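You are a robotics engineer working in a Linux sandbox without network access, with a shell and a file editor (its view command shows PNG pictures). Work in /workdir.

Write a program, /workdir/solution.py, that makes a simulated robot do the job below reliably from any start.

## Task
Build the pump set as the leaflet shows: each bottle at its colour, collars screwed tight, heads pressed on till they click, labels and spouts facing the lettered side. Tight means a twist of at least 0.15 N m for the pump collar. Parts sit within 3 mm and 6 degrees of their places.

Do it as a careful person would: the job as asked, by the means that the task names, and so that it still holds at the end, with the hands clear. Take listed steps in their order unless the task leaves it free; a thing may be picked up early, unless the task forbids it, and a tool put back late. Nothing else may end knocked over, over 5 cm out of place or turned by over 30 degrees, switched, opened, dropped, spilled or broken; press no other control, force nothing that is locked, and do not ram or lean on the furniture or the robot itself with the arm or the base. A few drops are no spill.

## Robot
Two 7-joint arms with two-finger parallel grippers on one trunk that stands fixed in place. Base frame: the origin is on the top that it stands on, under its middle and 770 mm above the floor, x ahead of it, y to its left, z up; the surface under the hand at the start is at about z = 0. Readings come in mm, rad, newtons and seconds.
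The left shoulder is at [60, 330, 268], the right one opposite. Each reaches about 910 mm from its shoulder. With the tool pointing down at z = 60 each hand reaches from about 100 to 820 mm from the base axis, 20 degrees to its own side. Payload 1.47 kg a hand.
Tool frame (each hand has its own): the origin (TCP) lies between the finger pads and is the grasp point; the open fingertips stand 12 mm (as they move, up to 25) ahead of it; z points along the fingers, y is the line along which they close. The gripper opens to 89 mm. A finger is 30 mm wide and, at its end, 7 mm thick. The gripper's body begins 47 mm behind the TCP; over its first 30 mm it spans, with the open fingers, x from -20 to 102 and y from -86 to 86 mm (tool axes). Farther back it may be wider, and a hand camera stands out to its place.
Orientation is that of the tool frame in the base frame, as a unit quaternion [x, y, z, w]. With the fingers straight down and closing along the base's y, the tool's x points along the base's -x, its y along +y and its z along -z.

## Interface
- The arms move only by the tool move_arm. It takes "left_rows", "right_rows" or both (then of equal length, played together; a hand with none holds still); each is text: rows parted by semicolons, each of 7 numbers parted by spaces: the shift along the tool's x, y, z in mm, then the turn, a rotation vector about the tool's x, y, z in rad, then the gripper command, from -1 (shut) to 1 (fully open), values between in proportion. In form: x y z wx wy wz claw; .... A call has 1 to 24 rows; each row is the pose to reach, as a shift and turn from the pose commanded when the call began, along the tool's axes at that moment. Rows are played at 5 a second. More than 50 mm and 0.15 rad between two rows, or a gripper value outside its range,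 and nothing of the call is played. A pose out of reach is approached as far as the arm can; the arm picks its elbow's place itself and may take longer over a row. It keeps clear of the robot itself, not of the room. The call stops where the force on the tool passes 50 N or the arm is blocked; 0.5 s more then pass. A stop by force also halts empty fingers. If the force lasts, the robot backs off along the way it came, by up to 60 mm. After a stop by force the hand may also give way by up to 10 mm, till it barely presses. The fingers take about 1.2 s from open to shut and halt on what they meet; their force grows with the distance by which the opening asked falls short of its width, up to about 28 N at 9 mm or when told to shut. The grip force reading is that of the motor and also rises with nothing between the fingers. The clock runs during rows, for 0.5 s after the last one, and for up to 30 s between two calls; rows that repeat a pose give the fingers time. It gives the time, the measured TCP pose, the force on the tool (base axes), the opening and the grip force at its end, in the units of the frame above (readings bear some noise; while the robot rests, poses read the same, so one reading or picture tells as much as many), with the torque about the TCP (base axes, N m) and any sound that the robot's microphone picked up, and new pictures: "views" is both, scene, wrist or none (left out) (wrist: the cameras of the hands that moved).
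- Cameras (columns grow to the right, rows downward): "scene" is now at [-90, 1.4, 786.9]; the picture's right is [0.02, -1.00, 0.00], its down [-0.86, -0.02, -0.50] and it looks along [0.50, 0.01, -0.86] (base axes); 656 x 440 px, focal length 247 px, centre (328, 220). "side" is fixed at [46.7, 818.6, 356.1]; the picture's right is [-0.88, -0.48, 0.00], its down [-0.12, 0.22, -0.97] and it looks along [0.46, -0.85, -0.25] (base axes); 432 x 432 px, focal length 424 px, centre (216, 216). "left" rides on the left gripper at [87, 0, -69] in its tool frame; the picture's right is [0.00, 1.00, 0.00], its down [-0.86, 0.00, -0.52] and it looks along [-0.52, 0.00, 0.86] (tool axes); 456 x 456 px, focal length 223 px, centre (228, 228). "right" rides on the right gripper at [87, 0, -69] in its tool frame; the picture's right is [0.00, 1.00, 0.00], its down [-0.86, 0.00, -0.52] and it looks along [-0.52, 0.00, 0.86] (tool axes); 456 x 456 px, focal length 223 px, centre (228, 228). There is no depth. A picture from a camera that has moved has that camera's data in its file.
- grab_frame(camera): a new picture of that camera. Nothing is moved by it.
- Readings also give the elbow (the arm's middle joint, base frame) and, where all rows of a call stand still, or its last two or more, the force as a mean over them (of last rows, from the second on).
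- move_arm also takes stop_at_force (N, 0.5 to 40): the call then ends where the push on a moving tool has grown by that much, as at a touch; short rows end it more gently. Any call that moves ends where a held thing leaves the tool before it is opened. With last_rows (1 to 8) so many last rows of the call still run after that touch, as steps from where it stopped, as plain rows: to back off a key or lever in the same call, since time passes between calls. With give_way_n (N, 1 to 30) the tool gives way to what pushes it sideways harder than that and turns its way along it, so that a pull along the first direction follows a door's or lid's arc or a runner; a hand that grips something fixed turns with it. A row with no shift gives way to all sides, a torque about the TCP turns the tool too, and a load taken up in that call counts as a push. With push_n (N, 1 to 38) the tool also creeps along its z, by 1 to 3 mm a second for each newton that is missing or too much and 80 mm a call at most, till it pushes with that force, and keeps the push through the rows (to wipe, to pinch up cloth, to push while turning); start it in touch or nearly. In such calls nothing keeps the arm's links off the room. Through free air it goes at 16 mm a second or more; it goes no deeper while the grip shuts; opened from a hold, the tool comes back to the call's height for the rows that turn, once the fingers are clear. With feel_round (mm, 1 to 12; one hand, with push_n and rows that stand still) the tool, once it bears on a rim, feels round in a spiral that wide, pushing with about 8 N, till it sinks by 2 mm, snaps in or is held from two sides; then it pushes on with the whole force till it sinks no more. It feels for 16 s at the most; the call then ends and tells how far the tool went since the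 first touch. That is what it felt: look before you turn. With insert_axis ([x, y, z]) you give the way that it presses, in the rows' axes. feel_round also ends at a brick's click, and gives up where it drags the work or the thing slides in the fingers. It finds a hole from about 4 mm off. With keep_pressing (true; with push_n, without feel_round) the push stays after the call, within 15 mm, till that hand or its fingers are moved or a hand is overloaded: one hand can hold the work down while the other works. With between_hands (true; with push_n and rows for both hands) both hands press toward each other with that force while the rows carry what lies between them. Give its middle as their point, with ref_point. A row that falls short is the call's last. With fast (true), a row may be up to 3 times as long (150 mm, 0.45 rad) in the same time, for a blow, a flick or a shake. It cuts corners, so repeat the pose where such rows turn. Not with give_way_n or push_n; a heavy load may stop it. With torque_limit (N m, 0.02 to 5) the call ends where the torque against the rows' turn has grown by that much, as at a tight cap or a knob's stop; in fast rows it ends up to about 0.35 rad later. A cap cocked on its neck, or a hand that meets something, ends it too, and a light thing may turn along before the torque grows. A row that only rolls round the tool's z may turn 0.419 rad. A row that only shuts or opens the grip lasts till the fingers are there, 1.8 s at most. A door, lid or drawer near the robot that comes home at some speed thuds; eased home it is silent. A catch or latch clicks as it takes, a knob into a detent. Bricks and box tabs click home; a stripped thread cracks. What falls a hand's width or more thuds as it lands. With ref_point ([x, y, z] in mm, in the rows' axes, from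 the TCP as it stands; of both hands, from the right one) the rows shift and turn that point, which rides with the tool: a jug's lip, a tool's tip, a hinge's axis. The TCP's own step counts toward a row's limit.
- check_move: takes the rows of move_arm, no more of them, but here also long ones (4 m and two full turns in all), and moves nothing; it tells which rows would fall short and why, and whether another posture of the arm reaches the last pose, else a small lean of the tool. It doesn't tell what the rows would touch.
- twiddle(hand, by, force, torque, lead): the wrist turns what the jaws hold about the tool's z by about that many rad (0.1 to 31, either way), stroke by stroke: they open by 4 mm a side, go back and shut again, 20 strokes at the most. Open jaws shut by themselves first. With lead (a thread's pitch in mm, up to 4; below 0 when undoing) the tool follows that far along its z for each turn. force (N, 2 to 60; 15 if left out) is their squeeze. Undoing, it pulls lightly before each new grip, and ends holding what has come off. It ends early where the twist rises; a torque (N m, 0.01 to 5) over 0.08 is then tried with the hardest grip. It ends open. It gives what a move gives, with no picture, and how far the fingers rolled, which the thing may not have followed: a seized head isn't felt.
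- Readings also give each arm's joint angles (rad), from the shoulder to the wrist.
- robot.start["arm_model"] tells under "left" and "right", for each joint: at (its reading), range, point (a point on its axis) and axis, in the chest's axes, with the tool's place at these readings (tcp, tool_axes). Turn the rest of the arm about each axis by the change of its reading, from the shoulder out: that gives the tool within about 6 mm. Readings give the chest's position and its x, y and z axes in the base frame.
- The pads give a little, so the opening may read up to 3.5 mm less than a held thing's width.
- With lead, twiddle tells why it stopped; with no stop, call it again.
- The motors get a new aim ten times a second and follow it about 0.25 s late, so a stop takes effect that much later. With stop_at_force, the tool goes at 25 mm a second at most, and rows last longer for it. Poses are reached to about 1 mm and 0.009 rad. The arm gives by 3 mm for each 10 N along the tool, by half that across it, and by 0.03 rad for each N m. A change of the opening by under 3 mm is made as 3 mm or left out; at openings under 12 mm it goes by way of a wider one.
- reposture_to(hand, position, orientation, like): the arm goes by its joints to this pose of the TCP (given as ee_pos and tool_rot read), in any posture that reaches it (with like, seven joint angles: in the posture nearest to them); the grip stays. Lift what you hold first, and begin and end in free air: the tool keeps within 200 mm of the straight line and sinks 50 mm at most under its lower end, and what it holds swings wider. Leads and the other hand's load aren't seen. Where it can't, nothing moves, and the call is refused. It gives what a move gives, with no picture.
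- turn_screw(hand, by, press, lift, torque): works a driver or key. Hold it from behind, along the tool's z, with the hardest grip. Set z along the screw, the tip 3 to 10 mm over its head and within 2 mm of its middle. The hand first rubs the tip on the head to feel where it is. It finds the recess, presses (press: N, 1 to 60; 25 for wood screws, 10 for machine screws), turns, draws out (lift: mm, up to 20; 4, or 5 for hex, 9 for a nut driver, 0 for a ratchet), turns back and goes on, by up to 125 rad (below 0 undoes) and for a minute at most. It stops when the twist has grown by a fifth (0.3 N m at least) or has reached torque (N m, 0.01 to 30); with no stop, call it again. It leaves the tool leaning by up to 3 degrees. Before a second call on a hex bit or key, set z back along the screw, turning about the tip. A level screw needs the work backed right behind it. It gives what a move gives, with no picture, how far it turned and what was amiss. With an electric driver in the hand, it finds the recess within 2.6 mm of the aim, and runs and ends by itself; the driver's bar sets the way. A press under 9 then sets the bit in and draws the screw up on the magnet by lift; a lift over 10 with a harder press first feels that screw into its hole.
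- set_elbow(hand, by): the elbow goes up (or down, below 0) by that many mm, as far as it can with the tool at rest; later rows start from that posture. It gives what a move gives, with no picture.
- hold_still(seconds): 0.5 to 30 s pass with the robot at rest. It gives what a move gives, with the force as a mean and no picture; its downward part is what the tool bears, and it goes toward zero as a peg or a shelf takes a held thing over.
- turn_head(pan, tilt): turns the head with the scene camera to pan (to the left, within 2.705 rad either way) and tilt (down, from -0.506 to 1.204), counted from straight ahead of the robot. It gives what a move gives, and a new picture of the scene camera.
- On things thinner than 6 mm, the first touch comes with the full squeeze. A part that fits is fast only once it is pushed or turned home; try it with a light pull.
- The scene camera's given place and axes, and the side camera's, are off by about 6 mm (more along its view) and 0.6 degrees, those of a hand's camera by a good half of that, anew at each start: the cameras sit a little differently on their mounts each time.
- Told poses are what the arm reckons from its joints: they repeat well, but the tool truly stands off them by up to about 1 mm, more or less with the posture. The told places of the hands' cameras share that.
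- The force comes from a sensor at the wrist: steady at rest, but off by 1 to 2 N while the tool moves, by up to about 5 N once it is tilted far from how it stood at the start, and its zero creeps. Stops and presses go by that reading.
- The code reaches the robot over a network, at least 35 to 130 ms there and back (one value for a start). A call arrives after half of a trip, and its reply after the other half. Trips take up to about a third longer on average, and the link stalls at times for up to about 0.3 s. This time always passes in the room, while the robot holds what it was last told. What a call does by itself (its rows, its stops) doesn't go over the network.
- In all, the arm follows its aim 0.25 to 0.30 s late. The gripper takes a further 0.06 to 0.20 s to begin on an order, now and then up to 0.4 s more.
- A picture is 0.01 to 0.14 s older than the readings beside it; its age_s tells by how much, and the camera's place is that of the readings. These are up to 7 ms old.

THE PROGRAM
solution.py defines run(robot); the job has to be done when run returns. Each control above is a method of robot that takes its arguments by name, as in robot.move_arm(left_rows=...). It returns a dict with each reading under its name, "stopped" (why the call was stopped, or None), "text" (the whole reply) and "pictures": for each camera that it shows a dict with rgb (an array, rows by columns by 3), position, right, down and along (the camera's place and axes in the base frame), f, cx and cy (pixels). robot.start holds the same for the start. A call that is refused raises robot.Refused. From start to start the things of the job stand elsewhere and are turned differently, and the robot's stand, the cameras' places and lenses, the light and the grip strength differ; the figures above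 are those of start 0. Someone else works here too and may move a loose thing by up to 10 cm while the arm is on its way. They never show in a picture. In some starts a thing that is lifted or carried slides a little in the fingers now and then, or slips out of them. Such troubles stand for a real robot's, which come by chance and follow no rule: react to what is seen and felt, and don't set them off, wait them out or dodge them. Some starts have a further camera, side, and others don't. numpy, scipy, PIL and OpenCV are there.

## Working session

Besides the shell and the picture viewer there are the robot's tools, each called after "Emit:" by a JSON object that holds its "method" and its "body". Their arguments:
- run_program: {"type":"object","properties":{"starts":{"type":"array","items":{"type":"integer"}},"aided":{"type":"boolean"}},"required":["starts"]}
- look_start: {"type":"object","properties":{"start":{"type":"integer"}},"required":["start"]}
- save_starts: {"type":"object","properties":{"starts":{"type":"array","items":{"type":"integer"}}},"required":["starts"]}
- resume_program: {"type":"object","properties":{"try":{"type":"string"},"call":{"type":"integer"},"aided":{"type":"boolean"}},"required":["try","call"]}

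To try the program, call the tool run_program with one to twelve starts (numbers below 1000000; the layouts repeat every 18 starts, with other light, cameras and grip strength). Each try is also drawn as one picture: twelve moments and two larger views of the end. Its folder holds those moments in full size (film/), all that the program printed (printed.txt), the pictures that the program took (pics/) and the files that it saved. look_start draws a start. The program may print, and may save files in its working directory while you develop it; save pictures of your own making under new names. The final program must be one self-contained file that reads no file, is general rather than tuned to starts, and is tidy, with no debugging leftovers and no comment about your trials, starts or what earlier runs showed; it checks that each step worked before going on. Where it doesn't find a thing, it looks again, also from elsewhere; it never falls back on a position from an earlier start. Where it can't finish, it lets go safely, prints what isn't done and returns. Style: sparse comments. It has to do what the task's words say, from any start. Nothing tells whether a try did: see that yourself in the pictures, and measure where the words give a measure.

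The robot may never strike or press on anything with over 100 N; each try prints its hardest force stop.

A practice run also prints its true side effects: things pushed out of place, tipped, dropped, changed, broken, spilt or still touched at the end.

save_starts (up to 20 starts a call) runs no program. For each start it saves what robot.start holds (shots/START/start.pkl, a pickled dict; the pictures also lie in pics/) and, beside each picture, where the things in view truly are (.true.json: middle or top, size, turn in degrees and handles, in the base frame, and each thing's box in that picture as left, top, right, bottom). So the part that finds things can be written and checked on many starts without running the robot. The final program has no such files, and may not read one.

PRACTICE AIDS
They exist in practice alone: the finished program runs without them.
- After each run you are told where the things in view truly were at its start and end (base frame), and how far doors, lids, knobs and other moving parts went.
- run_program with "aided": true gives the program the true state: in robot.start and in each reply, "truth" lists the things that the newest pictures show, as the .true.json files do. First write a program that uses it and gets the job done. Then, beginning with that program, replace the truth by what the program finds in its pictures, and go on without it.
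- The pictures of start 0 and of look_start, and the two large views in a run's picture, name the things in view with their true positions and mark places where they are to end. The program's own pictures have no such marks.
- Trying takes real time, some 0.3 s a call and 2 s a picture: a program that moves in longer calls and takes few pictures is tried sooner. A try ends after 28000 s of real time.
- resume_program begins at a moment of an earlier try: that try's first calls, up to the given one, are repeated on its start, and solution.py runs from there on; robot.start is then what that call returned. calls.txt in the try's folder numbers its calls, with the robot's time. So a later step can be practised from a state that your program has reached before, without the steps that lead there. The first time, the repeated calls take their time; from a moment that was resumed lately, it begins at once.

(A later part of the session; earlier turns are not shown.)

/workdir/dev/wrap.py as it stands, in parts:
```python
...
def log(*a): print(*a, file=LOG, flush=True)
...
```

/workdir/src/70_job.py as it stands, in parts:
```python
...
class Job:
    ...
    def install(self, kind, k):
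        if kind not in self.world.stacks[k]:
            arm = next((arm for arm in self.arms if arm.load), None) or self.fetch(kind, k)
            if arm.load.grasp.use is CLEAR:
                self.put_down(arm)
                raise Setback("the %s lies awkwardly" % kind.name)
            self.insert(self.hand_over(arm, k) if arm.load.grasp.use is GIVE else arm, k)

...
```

Emit:
{"method": "run_program", "body": {"starts": [0,4,9,13,17,2], "aided": true}}

```text
start 0: the program ran to its end; ended at 835 s after 488 calls; force stops 0; side effects: none; picture: runs/019_start0/film.png
truly, at the start (base frame, mm): pump caddy middle [366.0, 63.0, 20.0], turned 28.0 degrees; teal pump bottle middle [343.0, 367.0, 64.0], turned 156.0 degrees; dip tube pump middle [455.0, -138.0, 81.0], turned -90.0 degrees; purple pump bottle middle [402.0, 281.0, 64.0], turned -161.0 degrees; dip tube pump middle [455.0, -200.0, 81.0], turned -90.0 degrees; orange pump bottle middle [219.0, 232.0, 24.0], turned 175.0 degrees; dip tube pump middle [455.0, -262.0, 81.0], turned -90.0 degrees; pump collar middle [335.0, -89.0, 16.0], turned 161.0 degrees; pump head middle [268.0, -100.0, 19.0], turned 149.0 degrees; pump collar middle [378.0, -225.0, 18.0], turned -25.0 degrees; pump head middle [281.0, -200.0, 19.0], turned -90.0 degrees; pump collar middle [378.0, -313.0, 16.0], turned -7.0 degrees; pump head middle [265.0, -353.0, 11.0], turned 56.0 degrees; striped box lid middle [305.0, -715.0, 377.0], turned -115.0 degrees; striped box middle [305.0, -715.0, 325.0], turned -115.0 degrees; sand satin eyeshadow palette lid middle [265.0, -634.0, 205.0], turned to -0.0 degrees (shut 0.0, open 115.0)
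truly, at the end (base frame, mm): pump caddy middle [366.0, 63.0, 20.0], turned 28.0 degrees; teal pump bottle middle [301.0, 29.0, 68.0], turned 29.0 degrees; dip tube pump middle [301.0, 29.0, 93.0], turned 29.0 degrees; purple pump bottle middle [367.0, 64.0, 68.0], turned 28.0 degrees; dip tube pump middle [367.0, 63.0, 93.0], turned 174.0 degrees; orange pump bottle middle [432.0, 98.0, 68.0], turned 29.0 degrees; dip tube pump middle [431.0, 97.0, 93.0], turned -90.0 degrees; pump collar middle [432.0, 98.0, 120.0], turned 116.0 degrees; pump head middle [307.0, 17.0, 160.0], turned 27.0 degrees; pump collar middle [301.0, 29.0, 120.0], turned -9.0 degrees; pump head middle [373.0, 51.0, 160.0], turned 27.0 degrees; pump collar middle [367.0, 64.0, 120.0], turned 83.0 degrees; pump head middle [439.0, 86.0, 160.0], turned 33.0 degrees; sand satin eyeshadow palette lid middle [265.0, -634.0, 205.0], turned to -0.0 degrees (shut 0.0, open 115.0); sand satin eyeshadow palette middle [265.0, -634.0, 197.0], turned -90.0 degrees; hair roller middle [250.0, -554.0, 133.0], turned -180.0 degrees
truly, parts that move: sand satin eyeshadow palette lid turns from 0 (shut) to 115 (open) degrees: -0 at the start, -0 to -0 on the way, -0 at the end
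[314] the pump didn't go in
[489] the collar didn't go in
The pump set is built.

start 4: the program ran to its end; ended at 767 s after 480 calls; force stops 0; side effects: none; picture: runs/019_start4/film.png
truly, at the start (base frame, mm): pump caddy middle [352.0, 43.0, 20.0], turned 120.0 degrees; teal pump bottle middle [349.0, 281.0, 64.0], turned 2.0 degrees; dip tube pump middle [468.0, -162.0, 81.0], turned -89.0 degrees; purple pump bottle middle [448.0, 267.0, 64.0], turned -90.0 degrees; dip tube pump middle [470.0, -224.0, 81.0], turned -89.0 degrees; orange pump bottle middle [261.0, 327.0, 64.0], turned -81.0 degrees; dip tube pump middle [471.0, -286.0, 81.0], turned -89.0 degrees; pump collar middle [394.0, -160.0, 18.0], turned -134.0 degrees; pump head middle [277.0, -164.0, 19.0], turned -89.0 degrees; pump collar middle [367.0, -237.0, 18.0], turned -62.0 degrees; pump head middle [240.0, -258.0, 8.0], turned -45.0 degrees; pump collar middle [386.0, -288.0, 18.0], turned -89.0 degrees; pump head middle [284.0, -302.0, 19.0], turned -18.0 degrees; pump parts rack middle [380.0, -226.0, 56.0], turned -89.0 degrees; hair roller middle [350.0, -604.0, 133.0], turned 180.0 degrees; leaflet middle [637.0, -43.0, 133.0], turned -92.0 degrees
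truly, at the end (base frame, mm): pump caddy middle [352.0, 43.0, 20.0], turned 120.0 degrees; teal pump bottle middle [390.0, -20.0, 68.0], turned 120.0 degrees; dip tube pump middle [391.0, -21.0, 93.0], turned -94.0 degrees; purple pump bottle middle [352.0, 44.0, 68.0], turned 121.0 degrees; dip tube pump middle [352.0, 44.0, 93.0], turned -87.0 degrees; orange pump bottle middle [314.0, 107.0, 68.0], turned 122.0 degrees; dip tube pump middle [314.0, 107.0, 93.0], turned -89.0 degrees; pump collar middle [390.0, -20.0, 120.0], turned 121.0 degrees; pump head middle [402.0, -14.0, 161.0], turned 121.0 degrees; pump collar middle [352.0, 44.0, 120.0], turned -149.0 degrees; pump head middle [326.0, 114.0, 160.0], turned 120.0 degrees; pump collar middle [314.0, 107.0, 120.0], turned 171.0 degrees; pump head middle [364.0, 51.0, 160.0], turned 120.0 degrees; hair roller middle [250.0, -604.0, 133.0], turned 180.0 degrees; hair roller middle [300.0, -604.0, 133.0], turned 180.0 degrees; hair roller middle [350.0, -604.0, 133.0], turned 180.0 degrees
truly, parts that move: sand satin eyeshadow palette lid turns from 0 (shut) to 115 (open) degrees: -0 at the start, -0 to -0 on the way, -0 at the end
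[683] the head lies awkwardly
The pump set is built.

start 9: the program ran to its end; ended at 756 s after 470 calls; force stops 0; side effects: none; picture: runs/019_start9/film.png
truly, at the start (base frame, mm): pump caddy middle [329.0, -22.0, 20.0], turned -140.0 degrees; teal pump bottle middle [362.0, 249.0, 64.0], turned 41.0 degrees; dip tube pump middle [457.0, -241.0, 81.0], turned -89.0 degrees; purple pump bottle middle [490.0, 273.0, 64.0], turned -122.0 degrees; dip tube pump middle [457.0, -303.0, 81.0], turned -89.0 degrees; orange pump bottle middle [173.0, 156.0, 24.0], turned 20.0 degrees; dip tube pump middle [458.0, -365.0, 81.0], turned -89.0 degrees; pump collar middle [381.0, -229.0, 18.0], turned 88.0 degrees; pump head middle [283.0, -243.0, 19.0], turned -89.0 degrees; pump collar middle [385.0, -342.0, 18.0], turned 84.0 degrees; pump head middle [270.0, -148.0, 11.0], turned -137.0 degrees; pump collar middle [405.0, -396.0, 18.0], turned -171.0 degrees; pump head middle [263.0, -452.0, 9.0], turned -5.0 degrees; pump parts rack middle [367.0, -304.0, 56.0], turned -89.0 degrees; hair roller middle [350.0, -654.0, 133.0], turned -180.0 degrees; hair roller middle [300.0, -654.0, 133.0], turned -180.0 degrees
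truly, at the end (base frame, mm): pump caddy middle [328.0, -22.0, 20.0], turned -140.0 degrees; teal pump bottle middle [386.0, 26.0, 68.0], turned -140.0 degrees; dip tube pump middle [386.0, 26.0, 93.0], turned -20.0 degrees; purple pump bottle middle [329.0, -22.0, 68.0], turned -140.0 degrees; dip tube pump middle [329.0, -22.0, 93.0], turned -49.0 degrees; orange pump bottle middle [272.0, -69.0, 68.0], turned -140.0 degrees; dip tube pump middle [272.0, -69.0, 93.0], turned -50.0 degrees; pump collar middle [386.0, 26.0, 120.0], turned 62.0 degrees; pump head middle [377.0, 37.0, 161.0], turned -140.0 degrees; pump collar middle [329.0, -22.0, 120.0], turned 162.0 degrees; pump head middle [263.0, -58.0, 160.0], turned -140.0 degrees; pump collar middle [272.0, -69.0, 120.0], turned 88.0 degrees; pump head middle [320.0, -11.0, 160.0], turned -140.0 degrees; hair roller middle [250.0, -654.0, 133.0], turned -180.0 degrees; sand satin eyeshadow palette lid middle [265.0, -734.0, 205.0], turned to -0.0 degrees (shut 0.0, open 115.0); hair roller middle [300.0, -654.0, 133.0], turned -180.0 degrees
truly, parts that move: sand satin eyeshadow palette lid turns from 0 (shut) to 115 (open) degrees: -0 at the start, -0 to -0 on the way, -0 at the end
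[728] the head didn't go in
The pump set is built.

start 13: the program ran to its end; ended at 447 s after 289 calls; force stops 0; side effects: none; picture: runs/019_start13/film.png
truly, at the start (base frame, mm): pump caddy middle [260.0, 206.0, 20.0], turned -159.0 degrees; teal pump bottle middle [262.0, 363.0, 64.0], turned 141.0 degrees; dip tube pump middle [312.0, -79.0, 81.0], turned -90.0 degrees; purple pump bottle middle [342.0, 378.0, 64.0], turned -137.0 degrees; dip tube pump middle [312.0, -141.0, 81.0], turned -90.0 degrees; orange pump bottle middle [166.0, 426.0, 64.0], turned -99.0 degrees; dip tube pump middle [312.0, -203.0, 81.0], turned -90.0 degrees; pump collar middle [239.0, -31.0, 16.0], turned -142.0 degrees; pump head middle [166.0, -30.0, 19.0], turned -180.0 degrees; pump collar middle [182.0, -188.0, 18.0], turned -179.0 degrees; pump head middle [130.0, -123.0, 19.0], turned -33.0 degrees; pump collar middle [250.0, -229.0, 18.0], turned 148.0 degrees; pump head middle [172.0, -238.0, 19.0], turned 81.0 degrees; leaflet middle [560.0, 155.0, 133.0], turned -92.0 degrees; pump parts rack middle [222.0, -141.0, 56.0], turned -90.0 degrees; bottle board middle [264.0, 392.0, 4.0], turned -87.0 degrees
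truly, at the end (base frame, mm): pump caddy middle [260.0, 206.0, 20.0], turned -159.0 degrees; teal pump bottle middle [329.0, 234.0, 68.0], turned -159.0 degrees; dip tube pump middle [329.0, 233.0, 93.0], turned -39.0 degrees; purple pump bottle middle [260.0, 206.0, 68.0], turned -159.0 degrees; dip tube pump middle [260.0, 207.0, 93.0], turned -39.0 degrees; orange pump bottle middle [190.0, 180.0, 68.0], turned -159.0 degrees; dip tube pump middle [435.0, -216.0, 9.0], turned -51.0 degrees; pump collar middle [239.0, -31.0, 16.0], turned -142.0 degrees; pump head middle [166.0, -30.0, 19.0], turned -180.0 degrees; pump collar middle [182.0, -188.0, 18.0], turned -179.0 degrees; pump head middle [130.0, -123.0, 19.0], turned -33.0 degrees; pump collar middle [249.0, -230.0, 18.0], turned 147.0 degrees; pump head middle [171.0, -238.0, 19.0], turned 81.0 degrees; striped box lid middle [205.0, -665.0, 377.0], turned -115.0 degrees; striped box middle [205.0, -665.0, 325.0], turned -115.0 degrees; sand satin eyeshadow palette lid middle [165.0, -584.0, 205.0], turned to -0.0 degrees (shut 0.0, open 115.0)
truly, parts that move: sand satin eyeshadow palette lid turns from 0 (shut) to 115 (open) degrees: -0 at the start, -0 to -0 on the way, -0 at the end; white drawer unit top drawer slides from 0 (shut) to 250 (open) mm: -0 at the start, -0 to -0 on the way, -0 at the end
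[287] the pump didn't go in
[316] the pump didn't go in
[345] the pump didn't go in
[367] the pump didn't go in
[388] the pump didn't go in
[410] the pump didn't go in
[431] the pump didn't go in
Gave up: the pump didn't go in.
Not done: the pump of the orange bottle; the collar of the teal bottle; tightening the teal bottle's collar; the collar of the purple bottle; tightening the purple bottle's collar; the collar of the orange bottle; tightening the orange bottle's collar; the head of the teal bottle; the head of the purple bottle; the head of the orange bottle; the check of the teal bottle's spout; the check of the purple bottle's spout; the check of the orange bottle's spout.

start 17: the program ran to its end; ended at 842 s after 513 calls; force stops 3, the hardest at 60 N; side effects: none; picture: runs/019_start17/film.png
truly, at the start (base frame, mm): pump caddy middle [290.0, 139.0, 20.0], turned 37.0 degrees; teal pump bottle middle [324.0, 348.0, 64.0], turned 8.0 degrees; dip tube pump middle [401.0, -100.0, 81.0], turned -88.0 degrees; purple pump bottle middle [415.0, 377.0, 64.0], turned 98.0 degrees; dip tube pump middle [403.0, -162.0, 81.0], turned -88.0 degrees; orange pump bottle middle [177.0, 477.0, 24.0], turned -147.0 degrees; dip tube pump middle [404.0, -224.0, 81.0], turned -88.0 degrees; pump collar middle [316.0, -102.0, 18.0], turned -88.0 degrees; pump head middle [220.0, -80.0, 19.0], turned 142.0 degrees; pump collar middle [318.0, -164.0, 18.0], turned -88.0 degrees; pump head middle [234.0, -147.0, 19.0], turned 78.0 degrees; pump collar middle [333.0, -242.0, 18.0], turned -16.0 degrees; pump head middle [263.0, -234.0, 19.0], turned 169.0 degrees; leaflet middle [609.0, 208.0, 133.0], turned -100.0 degrees; pump parts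 rack middle [313.0, -164.0, 56.0], turned -88.0 degrees; bottle board middle [309.0, 382.0, 4.0], turned -78.0 degrees
truly, at the end (base frame, mm): pump caddy middle [290.0, 139.0, 20.0], turned 37.0 degrees; teal pump bottle middle [230.0, 94.0, 68.0], turned 36.0 degrees; dip tube pump middle [401.0, -100.0, 81.0], turned -88.0 degrees; purple pump bottle middle [289.0, 138.0, 68.0], turned 37.0 degrees; dip tube pump middle [403.0, -162.0, 81.0], turned -88.0 degrees; orange pump bottle middle [177.0, 477.0, 24.0], turned -147.0 degrees; dip tube pump middle [404.0, -224.0, 81.0], turned -88.0 degrees; pump collar middle [316.0, -102.0, 18.0], turned -88.0 degrees; pump head middle [220.0, -80.0, 19.0], turned 142.0 degrees; pump collar middle [318.0, -164.0, 18.0], turned -88.0 degrees; pump head middle [234.0, -147.0, 19.0], turned 78.0 degrees; pump collar middle [333.0, -242.0, 18.0], turned -16.0 degrees; pump head middle [263.0, -234.0, 19.0], turned 169.0 degrees; striped box lid middle [255.0, -665.0, 377.0], turned -115.0 degrees; striped box middle [255.0, -665.0, 325.0], turned -115.0 degrees; white drawer unit top drawer middle [280.0, -614.0, 211.0], slid to -0.0 (shut 0.0, open 250.0)
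truly, parts that move: sand satin eyeshadow palette lid turns from 0 (shut) to 115 (open) degrees: -0 at the start, -0 to -0 on the way, -0 at the end; white drawer unit top drawer slides from 0 (shut) to 250 (open) mm: -0 at the start, -0 to -0 on the way, -0 at the end
[62] the right arm met something on its way
[64] the right arm met something on its way
[66] the right arm met something on its way
[66] the caddy isn't where it was seen
[224] the orange bottle's label isn't to be seen
[327] the orange bottle's label isn't to be seen
[425] the orange bottle's label isn't to be seen
[527] the orange bottle's label isn't to be seen
[628] the orange bottle's label isn't to be seen
[734] the orange bottle's label isn't to be seen
[839] the orange bottle's label isn't to be seen
Gave up: the orange bottle's label isn't to be seen.
Not done: the orange bottle in its pocket; the labels to the front; the pump of the teal bottle; the pump of the purple bottle; the pump of the orange bottle; the collar of the teal bottle; tightening the teal bottle's collar; the collar of the purple bottle; tightening the purple bottle's collar; the collar of the orange bottle; tightening the orange bottle's collar; the head of the teal bottle; the head of the purple bottle; the head of the orange bottle; the check of the teal bottle's spout; the check of the purple bottle's spout; the check of the orange bottle's spout.

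start 2: the program ran to its end; ended at 1019 s after 592 calls; force stops 0; side effects: none; picture: runs/019_start2/film.png
truly, at the start (base frame, mm): pump caddy middle [275.0, 108.0, 20.0], turned -131.0 degrees; teal pump bottle middle [305.0, 380.0, 64.0], turned -90.0 degrees; dip tube pump middle [405.0, -138.0, 81.0], turned -90.0 degrees; purple pump bottle middle [433.0, 383.0, 64.0], turned -89.0 degrees; dip tube pump middle [405.0, -200.0, 81.0], turned -90.0 degrees; orange pump bottle middle [183.0, 388.0, 64.0], turned -94.0 degrees; dip tube pump middle [405.0, -262.0, 81.0], turned -90.0 degrees; pump collar middle [290.0, -88.0, 16.0], turned 45.0 degrees; pump head middle [134.0, -119.0, 11.0], turned -19.0 degrees; pump collar middle [296.0, -244.0, 18.0], turned -123.0 degrees; pump head middle [231.0, -200.0, 19.0], turned -90.0 degrees; pump collar middle [287.0, -313.0, 16.0], turned -144.0 degrees; pump head middle [197.0, -259.0, 19.0], turned 150.0 degrees; pump parts rack middle [315.0, -200.0, 56.0], turned -90.0 degrees; leaflet middle [590.0, 69.0, 133.0], turned -80.0 degrees; hair roller middle [300.0, -554.0, 133.0], turned 180.0 degrees
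truly, at the end (base frame, mm): pump caddy middle [275.0, 108.0, 20.0], turned -131.0 degrees; teal pump bottle middle [324.0, 164.0, 68.0], turned -131.0 degrees; dip tube pump middle [325.0, 163.0, 93.0], turned -73.0 degrees; purple pump bottle middle [275.0, 107.0, 68.0], turned -131.0 degrees; dip tube pump middle [276.0, 107.0, 93.0], turned -16.0 degrees; orange pump bottle middle [227.0, 52.0, 68.0], turned -131.0 degrees; dip tube pump middle [228.0, 52.0, 93.0], turned -59.0 degrees; pump collar middle [275.0, 107.0, 120.0], turned -130.0 degrees; pump head middle [266.0, 116.0, 160.0], turned -131.0 degrees; pump collar middle [324.0, 164.0, 120.0], turned -103.0 degrees; pump head middle [314.0, 172.0, 160.0], turned -131.0 degrees; pump collar middle [227.0, 52.0, 120.0], turned 168.0 degrees; pump head middle [217.0, 61.0, 160.0], turned -130.0 degrees; sand satin eyeshadow palette lid middle [215.0, -634.0, 205.0], turned to -0.0 degrees (shut 0.0, open 115.0); sand satin eyeshadow palette middle [215.0, -634.0, 197.0], turned -90.0 degrees; striped box lid middle [255.0, -715.0, 377.0], turned -115.0 degrees
truly, parts that move: sand satin eyeshadow palette lid turns from 0 (shut) to 115 (open) degrees: -0 at the start, -0 to -0 on the way, -0 at the end
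[432] the collar has moved
[536] the collar didn't go in
[565] the collar didn't go in
[777] the left arm can't go its way
[911] the head wasn't taken
The pump set is built.
```

```bash
cd /workdir; cat > lg.sh <<'EOF'
#!/bin/bash
# lg.sh RUN FROM TO : log between two call numbers
awk -v a=$2 -v b=$3 '/^  #/{n=substr($1,2)+0} n>=a && n<=b' runs/$1/log.txt | sed 's/<install[^ ]*//; s/the force on the tool changed by as much as was asked.*/TOUCH/; s/stops so far[^|]*//; s/; the commanded.*//; s/stop_at_force/stop/; s/ move / mv /; s/(the readings.*//' | cut -c1-${4:-190}
EOF
chmod +x lg.sh; tail -qn1 runs/019*/log.txt; grep -c OFF runs/019*/log.txt; for s in 0 9 13 2 17; do echo $s; awk '/^  #/{n=$1} /^!!/{print n,$0}' runs/019_start$s/log.txt | cut -c1-130; done
```

```text
end t 834 cpu 76 move errors [0.55 1.12 9.44]
end t 447 cpu 43 move errors [  0.61  58.33 165.31]
end t 842 cpu 181 move errors [0.48 0.76 1.03]
end t 1019 cpu 87 move errors [ 0.55  1.02 64.59]
end t 767 cpu 65 move errors [0.55 1.07 7.17]
end t 756 cpu 67 move errors [0.58 1.05 8.32]
runs/019_start0/log.txt:12
runs/019_start13/log.txt:37
runs/019_start17/log.txt:0
runs/019_start2/log.txt:15
runs/019_start4/log.txt:7
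runs/019_start9/log.txt:10
0
#189 !! Setback ("the pump didn't go in",) insert<install
#287 !! Setback ("the collar didn't go in",) insert<install
9
#439 !! Setback ("the head didn't go in",) insert<install
13
#192 !! Setback ("the pump didn't go in",) insert<install
#205 !! Setback ("the pump didn't go in",) insert<install
#222 !! Setback ("the pump didn't go in",) insert<install
#236 !! Setback ("the pump didn't go in",) insert<install
#250 !! Setback ("the pump didn't go in",) insert<install
#264 !! Setback ("the pump didn't go in",) insert<install
#278 !! Setback ("the pump didn't go in",) insert<install
2
#260 !! Surprise ('the collar has moved',) track<pick<fetch<install
#308 !! Setback ("the collar didn't go in",) insert<install
#317 !! Setback ("the collar didn't go in",) insert<install
#431 !! Setback ("the left arm can't go its way",) swing<swing<swing<travel<go<pick<fetch<install
#507 !! Surprise ("the head wasn't taken",) pick<fetch<install
17
#43 !! Setback ('the right arm met something on its way',) swing<swing<travel<go<peek<calibrate<survey
#45 !! Setback ('the right arm met something on its way',) swing<swing<travel<go<peek<calibrate<survey
#47 !! Setback ('the right arm met something on its way',) swing<swing<travel<go<peek<calibrate<survey
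#47 !! Surprise ("the caddy isn't where it was seen",) calibrate<survey
#154 !! Surprise ("the orange bottle's label isn't to be seen",) examine<fetch<install
#214 !! Surprise ("the orange bottle's label isn't to be seen",) examine<fetch<install
#272 !! Surprise ("the orange bottle's label isn't to be seen",) examine<fetch<install
#331 !! Surprise ("the orange bottle's label isn't to be seen",) examine<fetch<install
#391 !! Surprise ("the orange bottle's label isn't to be seen",) examine<fetch<install
#452 !! Surprise ("the orange bottle's label isn't to be seen",) examine<fetch<install
#511 !! Surprise ("the orange bottle's label isn't to be seen",) examine<fetch<install
```

```bash
cd /workdir; ./lg.sh 019_start0 181 195 230; echo; ./lg.sh 019_start0 279 293 230; echo; ./lg.sh 019_start9 433 446 230
```

```text
  #181 shot 43 right insert
    (sup 0.47 n 80)
    (sup 0.30 n 74)
    (sup 0.30 n 67)
    (sup 0.51 n 86)
    (sup 0.50 n 86)
    (sup 0.33 n 97)
    (sup 0.33 n 97)
    (sup 0.32 n 75)
    (sup 0.32 n 71)
    (sup 0.54 n 84)
    (sup 0.54 n 84)
    (sup 0.42 n 96)
    (sup 0.43 n 97)
    (sup 0.40 n 78)
    (sup 0.47 n 81)
    (sup 0.50 n 82)
    (sup 0.46 n 83)
    (sup 0.39 n 97)
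    (sup 0.40 n 96)
    (sup 0.23 n 70)
    (sup 0.28 n 72)
    (sup 0.41 n 85)
    (sup 0.42 n 85)
    (sup 0.35 n 101)
    (sup 0.39 n 102)
    (sup 0.32 n 69)
    (sup 0.40 n 75)
    (sup 0.34 n 89)
    (sup 0.35 n 88)
    (sup 0.24 n 99)
    (sup 0.24 n 99)
    (sup 0.26 n 66)
    (sup 0.25 n 67)
    (sup 0.20 n 84)
    (sup 0.24 n 85)
    (sup 0.23 n 100)
    (sup 0.21 n 102)
 load pump slid [ 1.9 -3.8 -4.7] [ 4.4  1.6 -0. ] [366.   61.  260.9] err [-1.  -1.  -4.1] yaw -92.6/-92.0 tilt 4.5/0.0
    (sup 0.92 n 260)
 caddy [367.2  63.   19.8] err [ 1.2  0.  -0.2] yaw 27.5/28.0 tilt 0.1/0.0
 on_seat purple bottle 1 sup 0.88 n 65 off [ 0.3 -0.4 -0. ] [367.6  62.8  67.8] err [ 0.6 -0.2 -0.2] yaw 27.9/28.0 tilt 0.1/0.0
  #182 [287.7] r mv insert p[373.7, 65.8, 264.6] w14.4 F[0, 0, 0]  
  #183 shot 44 right insert
    (sup 0.46 n 84)
    (sup 0.26 n 73)
    (sup 0.23 n 70)
    (sup 0.41 n 86)
    (sup 0.49 n 84)
    (sup 0.24 n 104)
    (sup 0.31 n 102)
    (sup 0.28 n 71)
    (sup 0.28 n 67)
    (sup 0.41 n 91)
    (sup 0.45 n 87)
    (sup 0.30 n 102)
    (sup 0.37 n 99)
    (sup 0.35 n 75)
    (sup 0.44 n 75)
    (sup 0.34 n 90)
    (sup 0.38 n 91)
    (sup 0.26 n 112)
    (sup 0.28 n 109)
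    (sup 0.26 n 70)
    (sup 0.28 n 71)
    (sup 0.28 n 88)
    (sup 0.31 n 89)
    (sup 0.29 n 104)
    (sup 0.30 n 102)
    (sup 0.15 n 73)
    (sup 0.29 n 73)
    (sup 0.22 n 90)
    (sup 0.37 n 90)
    (sup 0.26 n 115)
    (sup 0.29 n 113)
    (sup 0.17 n 69)
    (sup 0.27 n 71)
    (sup 0.12 n 90)
    (sup 0.22 n 90)
    (sup 0.20 n 110)
    (sup 0.19 n 109)
 load pump slid [ 3.3 -7.5 -7.6] [ 4.   1.7 -0. ] [363.3  62.1 197.4] err [-5.7 -2.9 -6.6] yaw -92.5/-92.0 tilt 0.3/4.0
    (sup 0.96 n 311)
 caddy [366.9  63.   19.8] err [ 0.9  0.  -0.2] yaw 27.5/28.0 tilt 0.1/0.0
 on_seat purple bottle 1 sup 0.86 n 70 off [-0.1 -0.5  0. ] [367.2  62.6  67.9] err [ 0.2 -0.4 -0.1] yaw 27.8/28.0 tilt 0.1/0.0
  #184 [289.3] r mv insert p[377.2, 66.9, 266.1] w14.4 F[0, 0, 0]  
  #185 shot 45 right insert
    (sup 0.48 n 84)
    (sup 0.27 n 71)
    (sup 0.24 n 67)
    (sup 0.37 n 86)
    (sup 0.43 n 84)
    (sup 0.39 n 96)
    (sup 0.39 n 94)
    (sup 0.27 n 67)
    (sup 0.25 n 64)
    (sup 0.39 n 88)
    (sup 0.38 n 86)
    (sup 0.37 n 98)
    (sup 0.39 n 98)
    (sup 0.38 n 72)
    (sup 0.40 n 72)
    (sup 0.43 n 87)
    (sup 0.43 n 88)
    (sup 0.30 n 105)
    (sup 0.36 n 98)
    (sup 0.22 n 67)
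    (sup 0.21 n 67)
    (sup 0.31 n 85)
    (sup 0.34 n 85)
    (sup 0.23 n 111)
    (sup 0.31 n 108)
    (sup 0.28 n 69)
    (sup 0.33 n 69)
    (sup 0.35 n 89)
    (sup 0.42 n 90)
    (sup 0.25 n 110)
    (sup 0.27 n 109)
    (sup 0.21 n 68)
    (sup 0.26 n 68)
    (sup 0.27 n 86)
    (sup 0.26 n 85)
    (sup 0.20 n 108)
    (sup 0.22 n 107)
 load pump slid [ 3.3 -7.4 -7.8] [ 4.2  1.8 -0. ] [366.9  63.1 198.7] err [-5.1 -2.9 -7.3] yaw -92.6/-92.0 tilt 0.2/4.0
    (sup 0.95 n 307)
 caddy [367.   63.2  19.9] err [ 1.   0.2 -0.1] yaw 27.5/28.0 tilt 0.1/0.0
 on_seat purple bottle 1 sup 0.83 n 65 off [-0.  -0.5 -0. ] [367.3  62.7  68. ] err [ 0.3 -0.3 -0. ] yaw 27.5/28.0 tilt 0.1/0.0
  #186 [290.9] r mv insert p[377.2, 66.8, 267.1] w14.4 F[0, 0, 0]  
  #187 [295.1] r mv insert p[377.6, 66.9, 189.7] w14.4 F[0, 0, 1] {'stop': 4} stopped in row 18 (right hand): TOUCH
  #188 [312.3] r mv feel<insert p[378.1, 66.9, 189.3] w14.4 F[-1, 1, 8] {'push_n': 8, 'feel_round': 3.5} the right tool went since the first touch: [0.0, -0.5, -0.4]
  #189 [314.6] r mv insert p[377.8, 65.9, 261.1] w14.4 F[0, 0, 0]  
   OFF by [-0.3 -1.  -5.5]
!! Setback ("the pump didn't go in",) insert
  #190 [315.8] r mv travel<go<insert p[378.1, 65.0, 332.2] w14.4 F[0, 1, 0]  
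  #191 [318.4] r repo swing<travel<go<insert p[371.4, 52.9, 333.9] w14.4 F[0, 0, 0]  
  #192 shot 46 right insert
    (sup 0.51 n 84)
    (sup 0.32 n 65)
    (sup 0.37 n 67)
    (sup 0.54 n 82)
    (sup 0.55 n 83)
    (sup 0.45 n 98)
    (sup 0.49 n 98)
    (sup 0.37 n 67)
    (sup 0.39 n 64)
    (sup 0.47 n 81)
    (sup 0.48 n 83)
    (sup 0.49 n 88)
    (sup 0.52 n 95)
    (sup 0.33 n 75)
    (sup 0.47 n 79)
    (sup 0.56 n 81)
    (sup 0.48 n 84)
    (sup 0.49 n 91)
    (sup 0.52 n 93)
    (sup 0.44 n 71)
    (sup 0.42 n 73)
    (sup 0.52 n 79)
    (sup 0.47 n 79)
    (sup 0.45 n 98)
    (sup 0.46 n 97)
    (sup 0.47 n 75)
    (sup 0.43 n 75)
    (sup 0.71 n 79)
    (sup 0.57 n 80)
    (sup 0.41 n 99)
    (sup 0.43 n 101)
    (sup 0.39 n 70)
    (sup 0.39 n 69)
    (sup 0.46 n 76)
    (sup 0.42 n 76)
    (sup 0.35 n 100)
    (sup 0.35 n 97)
 load pump slid [ 1.8 -4.1 -6. ] [ 1.3  0.9 -0. ] [368.4  61.5 268.1] err [-0.6  4.5 -5.9] yaw 177.5/177.0 tilt 3.3/4.0
    (sup 0.86 n 243)
 caddy [366.4  62.9  19.9] err [ 0.4 -0.1 -0.1] yaw 27.4/28.0 tilt 0.1/0.0
 on_seat purple bottle 1 sup 0.88 n 66 off [-0.  -0.3 -0. ] [366.5  62.7  68. ] err [-0.5 -0.3 -0. ] yaw 27.8/27.0 tilt 0.1/0.0
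  #193 [320.5] r mv insert p[368.0, 57.9, 266.1] w14.4 F[0, 0, 0]  
  #194 shot 47 right insert
    (sup 0.50 n 80)
    (sup 0.25 n 65)
    (sup 0.28 n 65)
    (sup 0.42 n 84)
    (sup 0.48 n 84)
    (sup 0.43 n 88)
    (sup 0.51 n 90)
    (sup 0.23 n 66)
    (sup 0.26 n 66)
    (sup 0.35 n 81)
    (sup 0.37 n 81)
    (sup 0.45 n 93)
    (sup 0.52 n 93)
    (sup 0.29 n 73)
    (sup 0.47 n 76)
    (sup 0.60 n 80)
    (sup 0.60 n 80)
    (sup 0.45 n 92)
    (sup 0.49 n 93)
    (sup 0.42 n 67)
    (sup 0.41 n 69)
    (sup 0.42 n 77)
    (sup 0.40 n 77)
    (sup 0.42 n 93)
    (sup 0.43 n 92)
    (sup 0.50 n 74)
    (sup 0.44 n 75)
    (sup 0.54 n 78)
    (sup 0.53 n 79)
    (sup 0.41 n 96)
    (sup 0.46 n 93)
    (sup 0.42 n 66)
    (sup 0.41 n 66)
    (sup 0.44 n 77)
    (sup 0.39 n 79)
    (sup 0.20 n 101)
    (sup 0.22 n 101)
 load pump slid [ 1.9 -3.6 -5.5] [0.8 0.9 0. ] [365.6  62.9 200.4] err [-1.4  3.9 -5.6] yaw 177.5/177.0 tilt 0.7/1.0
    (sup 0.86 n 284)
 caddy [366.5  63.1  19.9] err [ 0.5  0.1 -0.1] yaw 27.5/28.0 tilt 0.1/0.0
 on_seat purple bottle 1 sup 0.81 n 67 off [-0.4 -0.2 -0. ] [366.2  62.8  68. ] err [-0.8 -0.2 -0. ] yaw 27.3/27.0 tilt 0.1/0.0
  #195 [322.1] r mv insert p[368.1, 59.1, 265.2] w14.4 F[0, 0, 0]  

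  #279 [461.4] r mv travel<go<insert p[378.5, -320.7, 233.7] w33.2 F[0, 0, 0]  
  #280 [464.1] r repo swing<travel<go<insert p[366.4, 62.9, 230.9] w33.2 F[0, 0, 0]  
  #281 shot 67 right insert
    (sup 0.97 n 150)
 load collar slid [ 0.1  0.1 -0.4] [-0.9 -0.4  0. ] [366.7  63.1 210.7] err [ 0.7  0.1 -0.3] yaw 87.4/98.0 tilt 0.9/1.0
    (sup 0.89 n 267)
 caddy [366.1  63.4  19.6] err [ 0.1  0.4 -0.4] yaw 27.4/28.0 tilt 0.1/0.0
 on_seat pump 1 sup 0.88 n 51 off [0.1 0.3 0. ] [366.1  63.7  93. ] err [ 0.1 -0.3 -0. ] yaw 27.4/172.0 tilt 0.1/0.0
  #282 [466.3] r mv insert p[366.7, 63.7, 199.0] w33.2 F[0, 0, 0]  
  #283 shot 68 right insert
    (sup 0.97 n 150)
 load collar slid [ 0.1  0.1 -0.3] [-1.  -0.5  0. ] [366.6  63.8 178.9] err [ 0.6 -0.2 -0.1] yaw 87.4/98.0 tilt 0.3/1.0
    (sup 0.90 n 276)
 caddy [366.1  63.2  19.6] err [ 0.1  0.2 -0.4] yaw 27.5/28.0 tilt 0.1/0.0
 on_seat pump 1 sup 0.93 n 45 off [0.3 0.4 0. ] [366.3  63.7  93. ] err [ 0.3 -0.3 -0. ] yaw 27.5/172.0 tilt 0.1/0.0
  #284 [467.3] r mv insert p[366.8, 63.6, 199.0] w33.2 F[0, 0, 0]  
  #285 [470.4] r mv insert p[367.1, 64.1, 153.9] w33.2 F[0, 0, 1] {'stop': 4} stopped in row 12 (right hand): TOUCH
  #286 [487.6] r mv feel<insert p[368.3, 65.7, 153.6] w32.8 F[-2, -1, 8] {'push_n': 8, 'feel_round': 3.5} the right tool went since the first touch: [0.7, 1.1, -0.3]
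  #287 [489.3] r mv insert p[367.6, 64.8, 193.5] w32.8 F[0, 0, 0]  
   OFF by [-0.7 -0.9 -5.2]
!! Setback ("the collar didn't go in",) insert
  #288 [490.3] r mv travel<go<insert p[368.0, 65.0, 230.1] w32.8 F[0, 1, 0]  
  #289 [491.3] r repo swing<travel<go<insert p[366.3, 63.1, 230.1] w32.8 F[0, 0, 0]  
  #290 shot 69 right insert
    (sup 0.99 n 147)
 load collar slid [ 0.   0.3 -0.3] [-0.1 -0.1  0. ] [366.1  63.2 210.1] err [ 1.1  0.2 -0.9] yaw 87.3/96.0 tilt 1.2/2.0
    (sup 0.93 n 264)
 caddy [366.3  63.   19.6] err [ 0.3  0.  -0.4] yaw 27.5/28.0 tilt 0.1/0.0
 on_seat pump 1 sup 0.49 n 51 off [0.5 0.4 0. ] [366.7  63.6  93. ] err [-0.3 -1.4 -0. ] yaw 27.5/172.0 tilt 0.1/0.0
  #291 [492.6] r mv insert p[366.1, 63.6, 199.2] w32.8 F[0, 0, 0]  
  #292 shot 70 right insert
    (sup 0.97 n 148)
 load collar slid [-0.   0.5 -0.1] [-0.2 -0.2  0. ] [366.1  63.7 179.4] err [ 1.1 -0.3  0.4] yaw 87.2/96.0 tilt 0.2/1.0
    (sup 0.93 n 217)
 caddy [366.1  63.1  19.6] err [ 0.1  0.1 -0.4] yaw 27.4/28.0 tilt 0.1/0.0
 on_seat pump 1 sup 0.43 n 46 off [0.5 0.2 0. ] [366.5  63.6  93. ] err [-0.5 -1.4 -0. ] yaw 27.4/172.0 tilt 0.1/0.0
  #293 [493.7] r mv insert p[366.1, 63.4, 199.2] w32.8 F[0, 0, 0]  

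  #433 shot 96 left insert
    (sup 0.12 n 66)
    (sup 0.13 n 79)
    (sup 0.11 n 80)
    (sup 0.14 n 73)
    (sup 0.17 n 71)
    (sup 0.36 n 67)
    (sup 0.61 n 70)
    (sup 0.55 n 76)
    (sup 0.54 n 76)
    (sup 0.70 n 73)
    (sup 0.75 n 73)
    (sup 0.65 n 74)
    (sup 0.69 n 71)
    (sup 0.46 n 78)
    (sup 0.54 n 80)
    (sup 0.71 n 75)
    (sup 0.75 n 76)
    (sup 0.65 n 71)
    (sup 0.68 n 71)
    (sup 0.49 n 79)
    (sup 0.52 n 79)
    (sup 0.77 n 77)
    (sup 0.79 n 73)
    (sup 0.70 n 76)
    (sup 0.70 n 71)
    (sup 0.48 n 86)
    (sup 0.49 n 87)
    (sup 0.62 n 79)
    (sup 0.62 n 78)
    (sup 0.55 n 78)
    (sup 0.54 n 72)
    (sup 0.48 n 81)
    (sup 0.54 n 81)
    (sup 0.65 n 77)
    (sup 0.72 n 78)
    (sup 0.60 n 77)
    (sup 0.62 n 73)
 load head slid [-0.1  1.6 -7.8] [ 5.4 -1.1 -4.4] [264.9 -59.5 202.5] err [-1.1 -0.5 -0.5] yaw -144.3/-144.0 tilt 5.5/7.0
    (sup 0.88 n 212)
 caddy [327.5 -22.2  19.7] err [-0.5 -0.2 -0.3] yaw -140.2/-140.0 tilt 0.1/0.0
 on_seat collar 2 sup 0.71 n 91 off [-0.4  0.2  0. ] [271.2 -69.4 119.7] err [-0.8 -0.4 -0.3] yaw -140.2/88.0 tilt 0.1/0.0
  #434 [708.1] l mv insert p[272.3, -72.6, 212.5] w24.3 F[0, 0, 1]  
  #435 shot 97 left insert
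    (sup 0.78 n 72)
 load head slid [-0.1  1.6 -7.7] [ 5.7 -1.2 -4.4] [262.5 -59.5 181.1] err [-0.5 -0.5  0.1] yaw -140.0/-140.0 tilt 0.3/6.0
    (sup 0.73 n 224)
 caddy [327.3 -21.4  19.7] err [-0.7  0.6 -0.3] yaw -140.3/-140.0 tilt 0.1/0.0
 on_seat collar 2 sup 0.80 n 98 off [-0.2  0.7 -0. ] [271.1 -69.2 119.7] err [-0.9 -0.2 -0.3] yaw -140.2/88.0 tilt 0.1/0.0
  #436 [709.1] l mv insert p[272.6, -71.6, 211.7] w24.3 F[-1, 0, 0]  
  #437 [710.6] l mv insert p[273.1, -72.4, 202.7] w24.3 F[-1, 0, 1] {'stop': 4} stopped in row 4 (left hand): TOUCH
  #438 [727.8] l mv feel<insert p[273.9, -74.3, 202.6] w24.3 F[0, 2, 9] {'push_n': 8, 'feel_round': 3.5} the left tool went since the first touch: [1.0, -1.2, 0.0]
  #439 [728.7] l mv insert p[273.0, -73.0, 206.7] w24.3 F[0, 0, 1]  
   OFF by [-0.9  1.3 -4.6]
!! Setback ("the head didn't go in",) insert
  #440 [729.5] l mv travel<go<insert p[272.6, -72.8, 242.2] w24.3 F[0, 0, 1]  
  #441 [730.6] l repo swing<travel<go<insert p[272.1, -71.8, 243.2] w24.3 F[0, 0, 1]  
  #442 shot 98 left insert
    (sup 0.81 n 72)
 load head slid [-0.1  1.5 -7.5] [ 5.7 -1.2 -4.2] [262.1 -58.5 212. ] err [-0.9 -0.5 -1. ] yaw -140.0/-141.0 tilt 0.1/6.0
    (sup 0.75 n 213)
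 caddy [327.6 -21.9  19.7] err [-0.4  0.1 -0.3] yaw -140.2/-140.0 tilt 0.1/0.0
 on_seat collar 2 sup 0.68 n 88 off [-0.   0.6 -0. ] [271.2 -69.6 119.7] err [-0.8  0.4 -0.3] yaw -140.2/88.0 tilt 0.1/0.0
  #443 [731.8] l mv insert p[272.4, -72.4, 211.8] w24.3 F[0, 0, 1]  
  #444 shot 99 left insert
    (sup 0.78 n 72)
 load head slid [-0.1  1.5 -7.5] [ 5.9 -1.2 -4.3] [262.3 -59.1 180.6] err [-0.7 -0.1 -0.4] yaw -140.1/-141.0 tilt 0.3/6.0
    (sup 0.74 n 228)
 caddy [327.4 -21.4  19.7] err [-0.6  0.6 -0.3] yaw -140.2/-140.0 tilt 0.1/0.0
 on_seat collar 2 sup 0.76 n 97 off [ 0.   0.9 -0. ] [271.2 -69.4 119.7] err [-0.8  0.6 -0.3] yaw -140.2/88.0 tilt 0.1/0.0
  #445 [732.8] l mv insert p[272.4, -72.4, 212.0] w24.3 F[0, 0, 1]  
  #446 [734.4] l mv insert p[272.3, -72.8, 199.1] w24.3 F[0, 0, 1] {'stop': 4} stopped in row 5 (left hand): TOUCH
```

```bash
cd /workdir; ./lg.sh 019_start13 168 207 200 | grep -v '(sup'
```

```text
  #168 [257.1] l mv travel<park<go<pick<fetch p[260.0, 204.9, 226.0] w29.9 F[0, 0, 0]  
  #169 [260.2] l repo swing<travel<park<go<pick<fetch<in p[189.7, 490.0, 365.2] w29.9 F[0, 0, 0]  
  #170 [262.7] r repo swing<travel<go<pick<fetch p[299.9, -380.4, 400.1] w88.8 F[0, 0, 0]  
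  #171 [264.2] r repo swing<travel<go<pick<fetch p[312.0, -202.7, 325.3] w88.8 F[0, 0, 0]  
  #172 shot 43 right pick<fetch
 track pump [ 312.1 -202.8   80.9] err [ 0.1  0.2 -0.1] yaw -89.7/-90.0 tilt 0.0/0.0
  #173 [265.8] r mv pick<fetch p[311.9, -203.0, 186.6] w29.9 F[0, 0, 0]  
  #174 shot 44 right pick<fetch
 track pump [ 311.6 -203.3   80.9] err [-0.4 -0.3 -0.1] yaw -89.7/-90.0 tilt 0.0/0.0
  #175 [266.9] r mv pick<fetch p[311.2, -204.0, 169.2] w29.9 F[0, 0, 0]  
  #176 [268.6] r mv pick<fetch p[311.3, -203.5, 141.4] w29.9 F[0, 0, 0] {'stop': 6} 
  #177 [270.0] r mv grip<pick<fetch p[311.2, -203.3, 141.3] w14.5 F[0, 0, 0]  
  #178 [271.2] r mv pick<fetch p[311.1, -203.4, 161.6] w14.5 F[0, 0, 0]  
  #179 [272.8] r mv travel<go<insert p[310.3, -203.9, 325.7] w14.5 F[0, 0, 0]  
  #180 [275.6] r repo swing<travel<go<insert p[191.4, 179.1, 325.6] w14.5 F[0, 0, 0]  
  #181 shot 45 right insert
 load pump slid [-0.8  0.1 -1.3] [-0.3  0.2  0. ] [191.6 180.1 263.9] err [-0.4  0.1 -1.1] yaw -99.2/-99.0 tilt 0.3/0.0
 caddy [260.6 206.2  20.3] err [0.6 0.2 0.3] yaw -158.6/-159.0 tilt 0.1/0.0
 on_seat orange bottle 2 sup 0.52 n 54 off [-0.1 -0.3 -0. ] [191.6 179.5  68.3] err [ 1.6 -0.5  0.3] yaw -158.9/-159.0 tilt 0.1/0.0
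  #182 [278.5] r mv insert p[191.6, 179.3, 276.1] w14.5 F[0, 0, 0]  right hand out of reach, approached as far as the arm can: row 3 (row 3: the arm would meet the other arm; short by 15.0 mm and 0.0 
   OFF by [ 0.3  0.5 14.9]
  #183 shot 46 right insert
 load pump slid [-0.9  0.  -1.4] [-0.4  0.2  0. ] [191.6 180.2 214.4] err [-0.4  0.2 -1.6] yaw -98.7/-98.0 tilt 0.4/0.0
 caddy [260.6 206.5  20.4] err [0.6 0.5 0.4] yaw -158.5/-159.0 tilt 0.1/0.0
 on_seat orange bottle 2 sup 0.69 n 51 off [ 0.1 -0.5 -0. ] [191.4 179.9  68.3] err [ 1.4 -0.1  0.3] yaw -158.7/-159.0 tilt 0.1/0.0
  #184 [279.5] r mv insert p[191.7, 179.2, 276.0] w14.5 F[0, 0, 0]  right hand out of reach, approached as far as the arm can: row 1 (row 1: the arm would meet the other arm; short by 14.0 mm and 0.0 
   OFF by [ 0.6  0.1 14.7]
  #185 shot 47 right insert
 load pump slid [-1.   0.  -1.3] [-0.4  0.3  0. ] [191.8 180.2 214.3] err [-0.2  0.2 -1.7] yaw -98.7/-98.0 tilt 0.4/0.0
 caddy [260.6 206.6  20.4] err [0.6 0.6 0.4] yaw -158.6/-159.0 tilt 0.1/0.0
 on_seat orange bottle 2 sup 0.71 n 51 off [ 0.1 -0.5 -0. ] [191.4 180.   68.4] err [1.4 0.  0.4] yaw -158.7/-159.0 tilt 0.1/0.0
  #186 [280.5] r mv insert p[191.7, 179.2, 276.0] w14.5 F[0, 0, 0]  right hand out of reach, approached as far as the arm can: row 1 (row 1: the arm would meet the other arm; short by 15.0 mm and 0.0 
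   OFF by [ 0.6  0.  14.7]
  #187 shot 48 right insert
 load pump slid [-1.1  0.1 -1.2] [-0.4  0.3  0. ] [191.8 180.3 214.4] err [-0.2  0.3 -1.6] yaw -98.7/-98.0 tilt 0.3/0.0
 caddy [260.6 206.5  20.4] err [0.6 0.5 0.4] yaw -158.6/-159.0 tilt 0.1/0.0
 on_seat orange bottle 2 sup 0.65 n 51 off [ 0.1 -0.5 -0. ] [191.4 179.9  68.4] err [ 1.4 -0.1  0.4] yaw -158.7/-159.0 tilt 0.1/0.0
  #188 [281.6] r mv insert p[191.7, 179.2, 276.0] w14.5 F[0, 0, 0]  right hand out of reach, approached as far as the arm can: row 1 (row 1: the arm would meet the other arm; short by 15.0 mm and 0.0 
   OFF by [ 0.6  0.1 14.8]
  #189 [282.4] r mv insert p[191.5, 179.0, 274.6] w14.5 F[0, 0, 0] {'stop': 4} right hand out of reach, approached as far as the arm can: row 1 (row 1: the arm would meet the other arm; short by 4.0 m
  #190 [283.3] r mv insert p[191.5, 179.0, 274.7] w14.5 F[0, 0, 0] {'stop': 4} right hand out of reach, approached as far as the arm can: row 1 (row 1: the arm would meet the other arm; short by 5.0 m
   OFF by [  0.4  -0.1 122. ]
  #191 [286.8] r mv feel<insert p[190.9, 178.9, 269.1] w14.5 F[0, 0, 0] {'push_n': 8, 'feel_round': 3.5} right hand out of reach, approached as far as the arm can: row 1, 2, 3, 4, 5, 6 (row 1: the arm
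  #192 [287.6] r mv insert p[191.2, 179.0, 267.0] w14.5 F[0, 0, 0]  right hand out of reach, approached as far as the arm can: row 1 (row 1: the arm would meet the other arm; short by 6.0 mm and 0.0 r
   OFF by [0.3 0.1 5.8]
!! Setback ("the pump didn't go in",) insert
  #193 [288.8] r mv travel<go<insert p[191.1, 178.4, 326.9] w14.5 F[0, 0, 0]  
  #194 [290.1] r repo swing<travel<go<insert p[192.1, 178.8, 354.7] w14.5 F[0, 0, 0]  
  #195 [292.2] r repo swing<travel<go<insert p[182.3, 189.3, 355.2] w14.5 F[0, 0, 0]  
  #196 [293.9] r repo swing<travel<go<insert p[190.7, 180.1, 327.4] w14.5 F[0, 0, 0]  
  #197 shot 49 right insert
 load pump slid [-1.1  0.  -1.2] [-0.5  0.1  0. ] [191.4 179.6 265.9] err [ 0.4  0.6 -1.1] yaw 141.5/142.0 tilt 0.3/0.0
 caddy [260.2 204.8  20.4] err [ 0.2 -1.2  0.4] yaw -158.7/-159.0 tilt 0.1/0.0
 on_seat orange bottle 2 sup 0.72 n 65 off [-0.2 -0.6  0. ] [191.1 178.6  68.4] err [ 1.1 -1.4  0.4] yaw -158.5/-159.0 tilt 0.1/0.0
  #198 [295.8] r mv insert p[191.0, 179.7, 262.0] w14.5 F[0, 0, 0]  
  #199 shot 50 right insert
 load pump slid [-4.8  2.   1.4] [0.6 2.1 0. ] [193.9 174.  203.1] err [ 2.9 -5.   2.1] yaw 141.1/141.0 tilt 2.2/0.0
 caddy [259.9 205.1  20.4] err [-0.1 -0.9  0.4] yaw -158.8/-159.0 tilt 0.1/0.0
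 on_seat orange bottle 2 sup 0.70 n 67 off [-0.5 -0.3  0. ] [191.2 178.8  68.4] err [ 1.2 -1.2  0.4] yaw -157.8/-159.0 tilt 0.1/0.0
  #200 [297.3] r mv insert p[189.9, 182.7, 259.0] w14.5 F[0, 0, 0]  
  #201 shot 51 right insert
 load pump slid [-3.5  1.9  1.9] [-1.  -0.5 -0. ] [190.1 181.3 200.5] err [ 1.1 -1.7  1.5] yaw 141.2/141.0 tilt 3.0/2.0
 caddy [260.1 205.4  20.4] err [ 0.1 -0.6  0.4] yaw -158.8/-159.0 tilt 0.1/0.0
 on_seat orange bottle 2 sup 0.72 n 68 off [-0.4 -0.3  0. ] [191.3 179.   68.4] err [ 1.3 -1.   0.4] yaw -158.3/-159.0 tilt 0.1/0.0
  #202 [299.1] r mv insert p[190.1, 183.3, 258.4] w14.5 F[0, 0, 0]  
  #203 [300.7] r mv insert p[190.2, 183.1, 237.6] w14.5 F[0, 0, 0] {'stop': 4} right hand out of reach, approached as far as the arm can: row 5 (row 5: the arm would meet the other arm; short by 4.0 m
   OFF by [ 0.3 -0.1 88.1]
  #204 [314.8] r mv feel<insert p[190.2, 183.2, 234.1] w14.5 F[0, 0, 0] {'push_n': 8, 'feel_round': 3.5} right hand out of reach, approached as far as the arm can: row 1, 2, 3, 4, 5, 6 (row 1: the arm
  #205 [316.0] r mv insert p[189.5, 182.7, 258.0] w14.5 F[0, 0, 0]  
!! Setback ("the pump didn't go in",) insert
  #206 [317.2] r mv travel<go<insert p[189.0, 182.8, 323.5] w14.5 F[0, 0, 0]  
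  #207 [319.2] r repo swing<travel<go<insert p[189.4, 182.8, 378.1] w14.5 F[0, 0, 0]  
```

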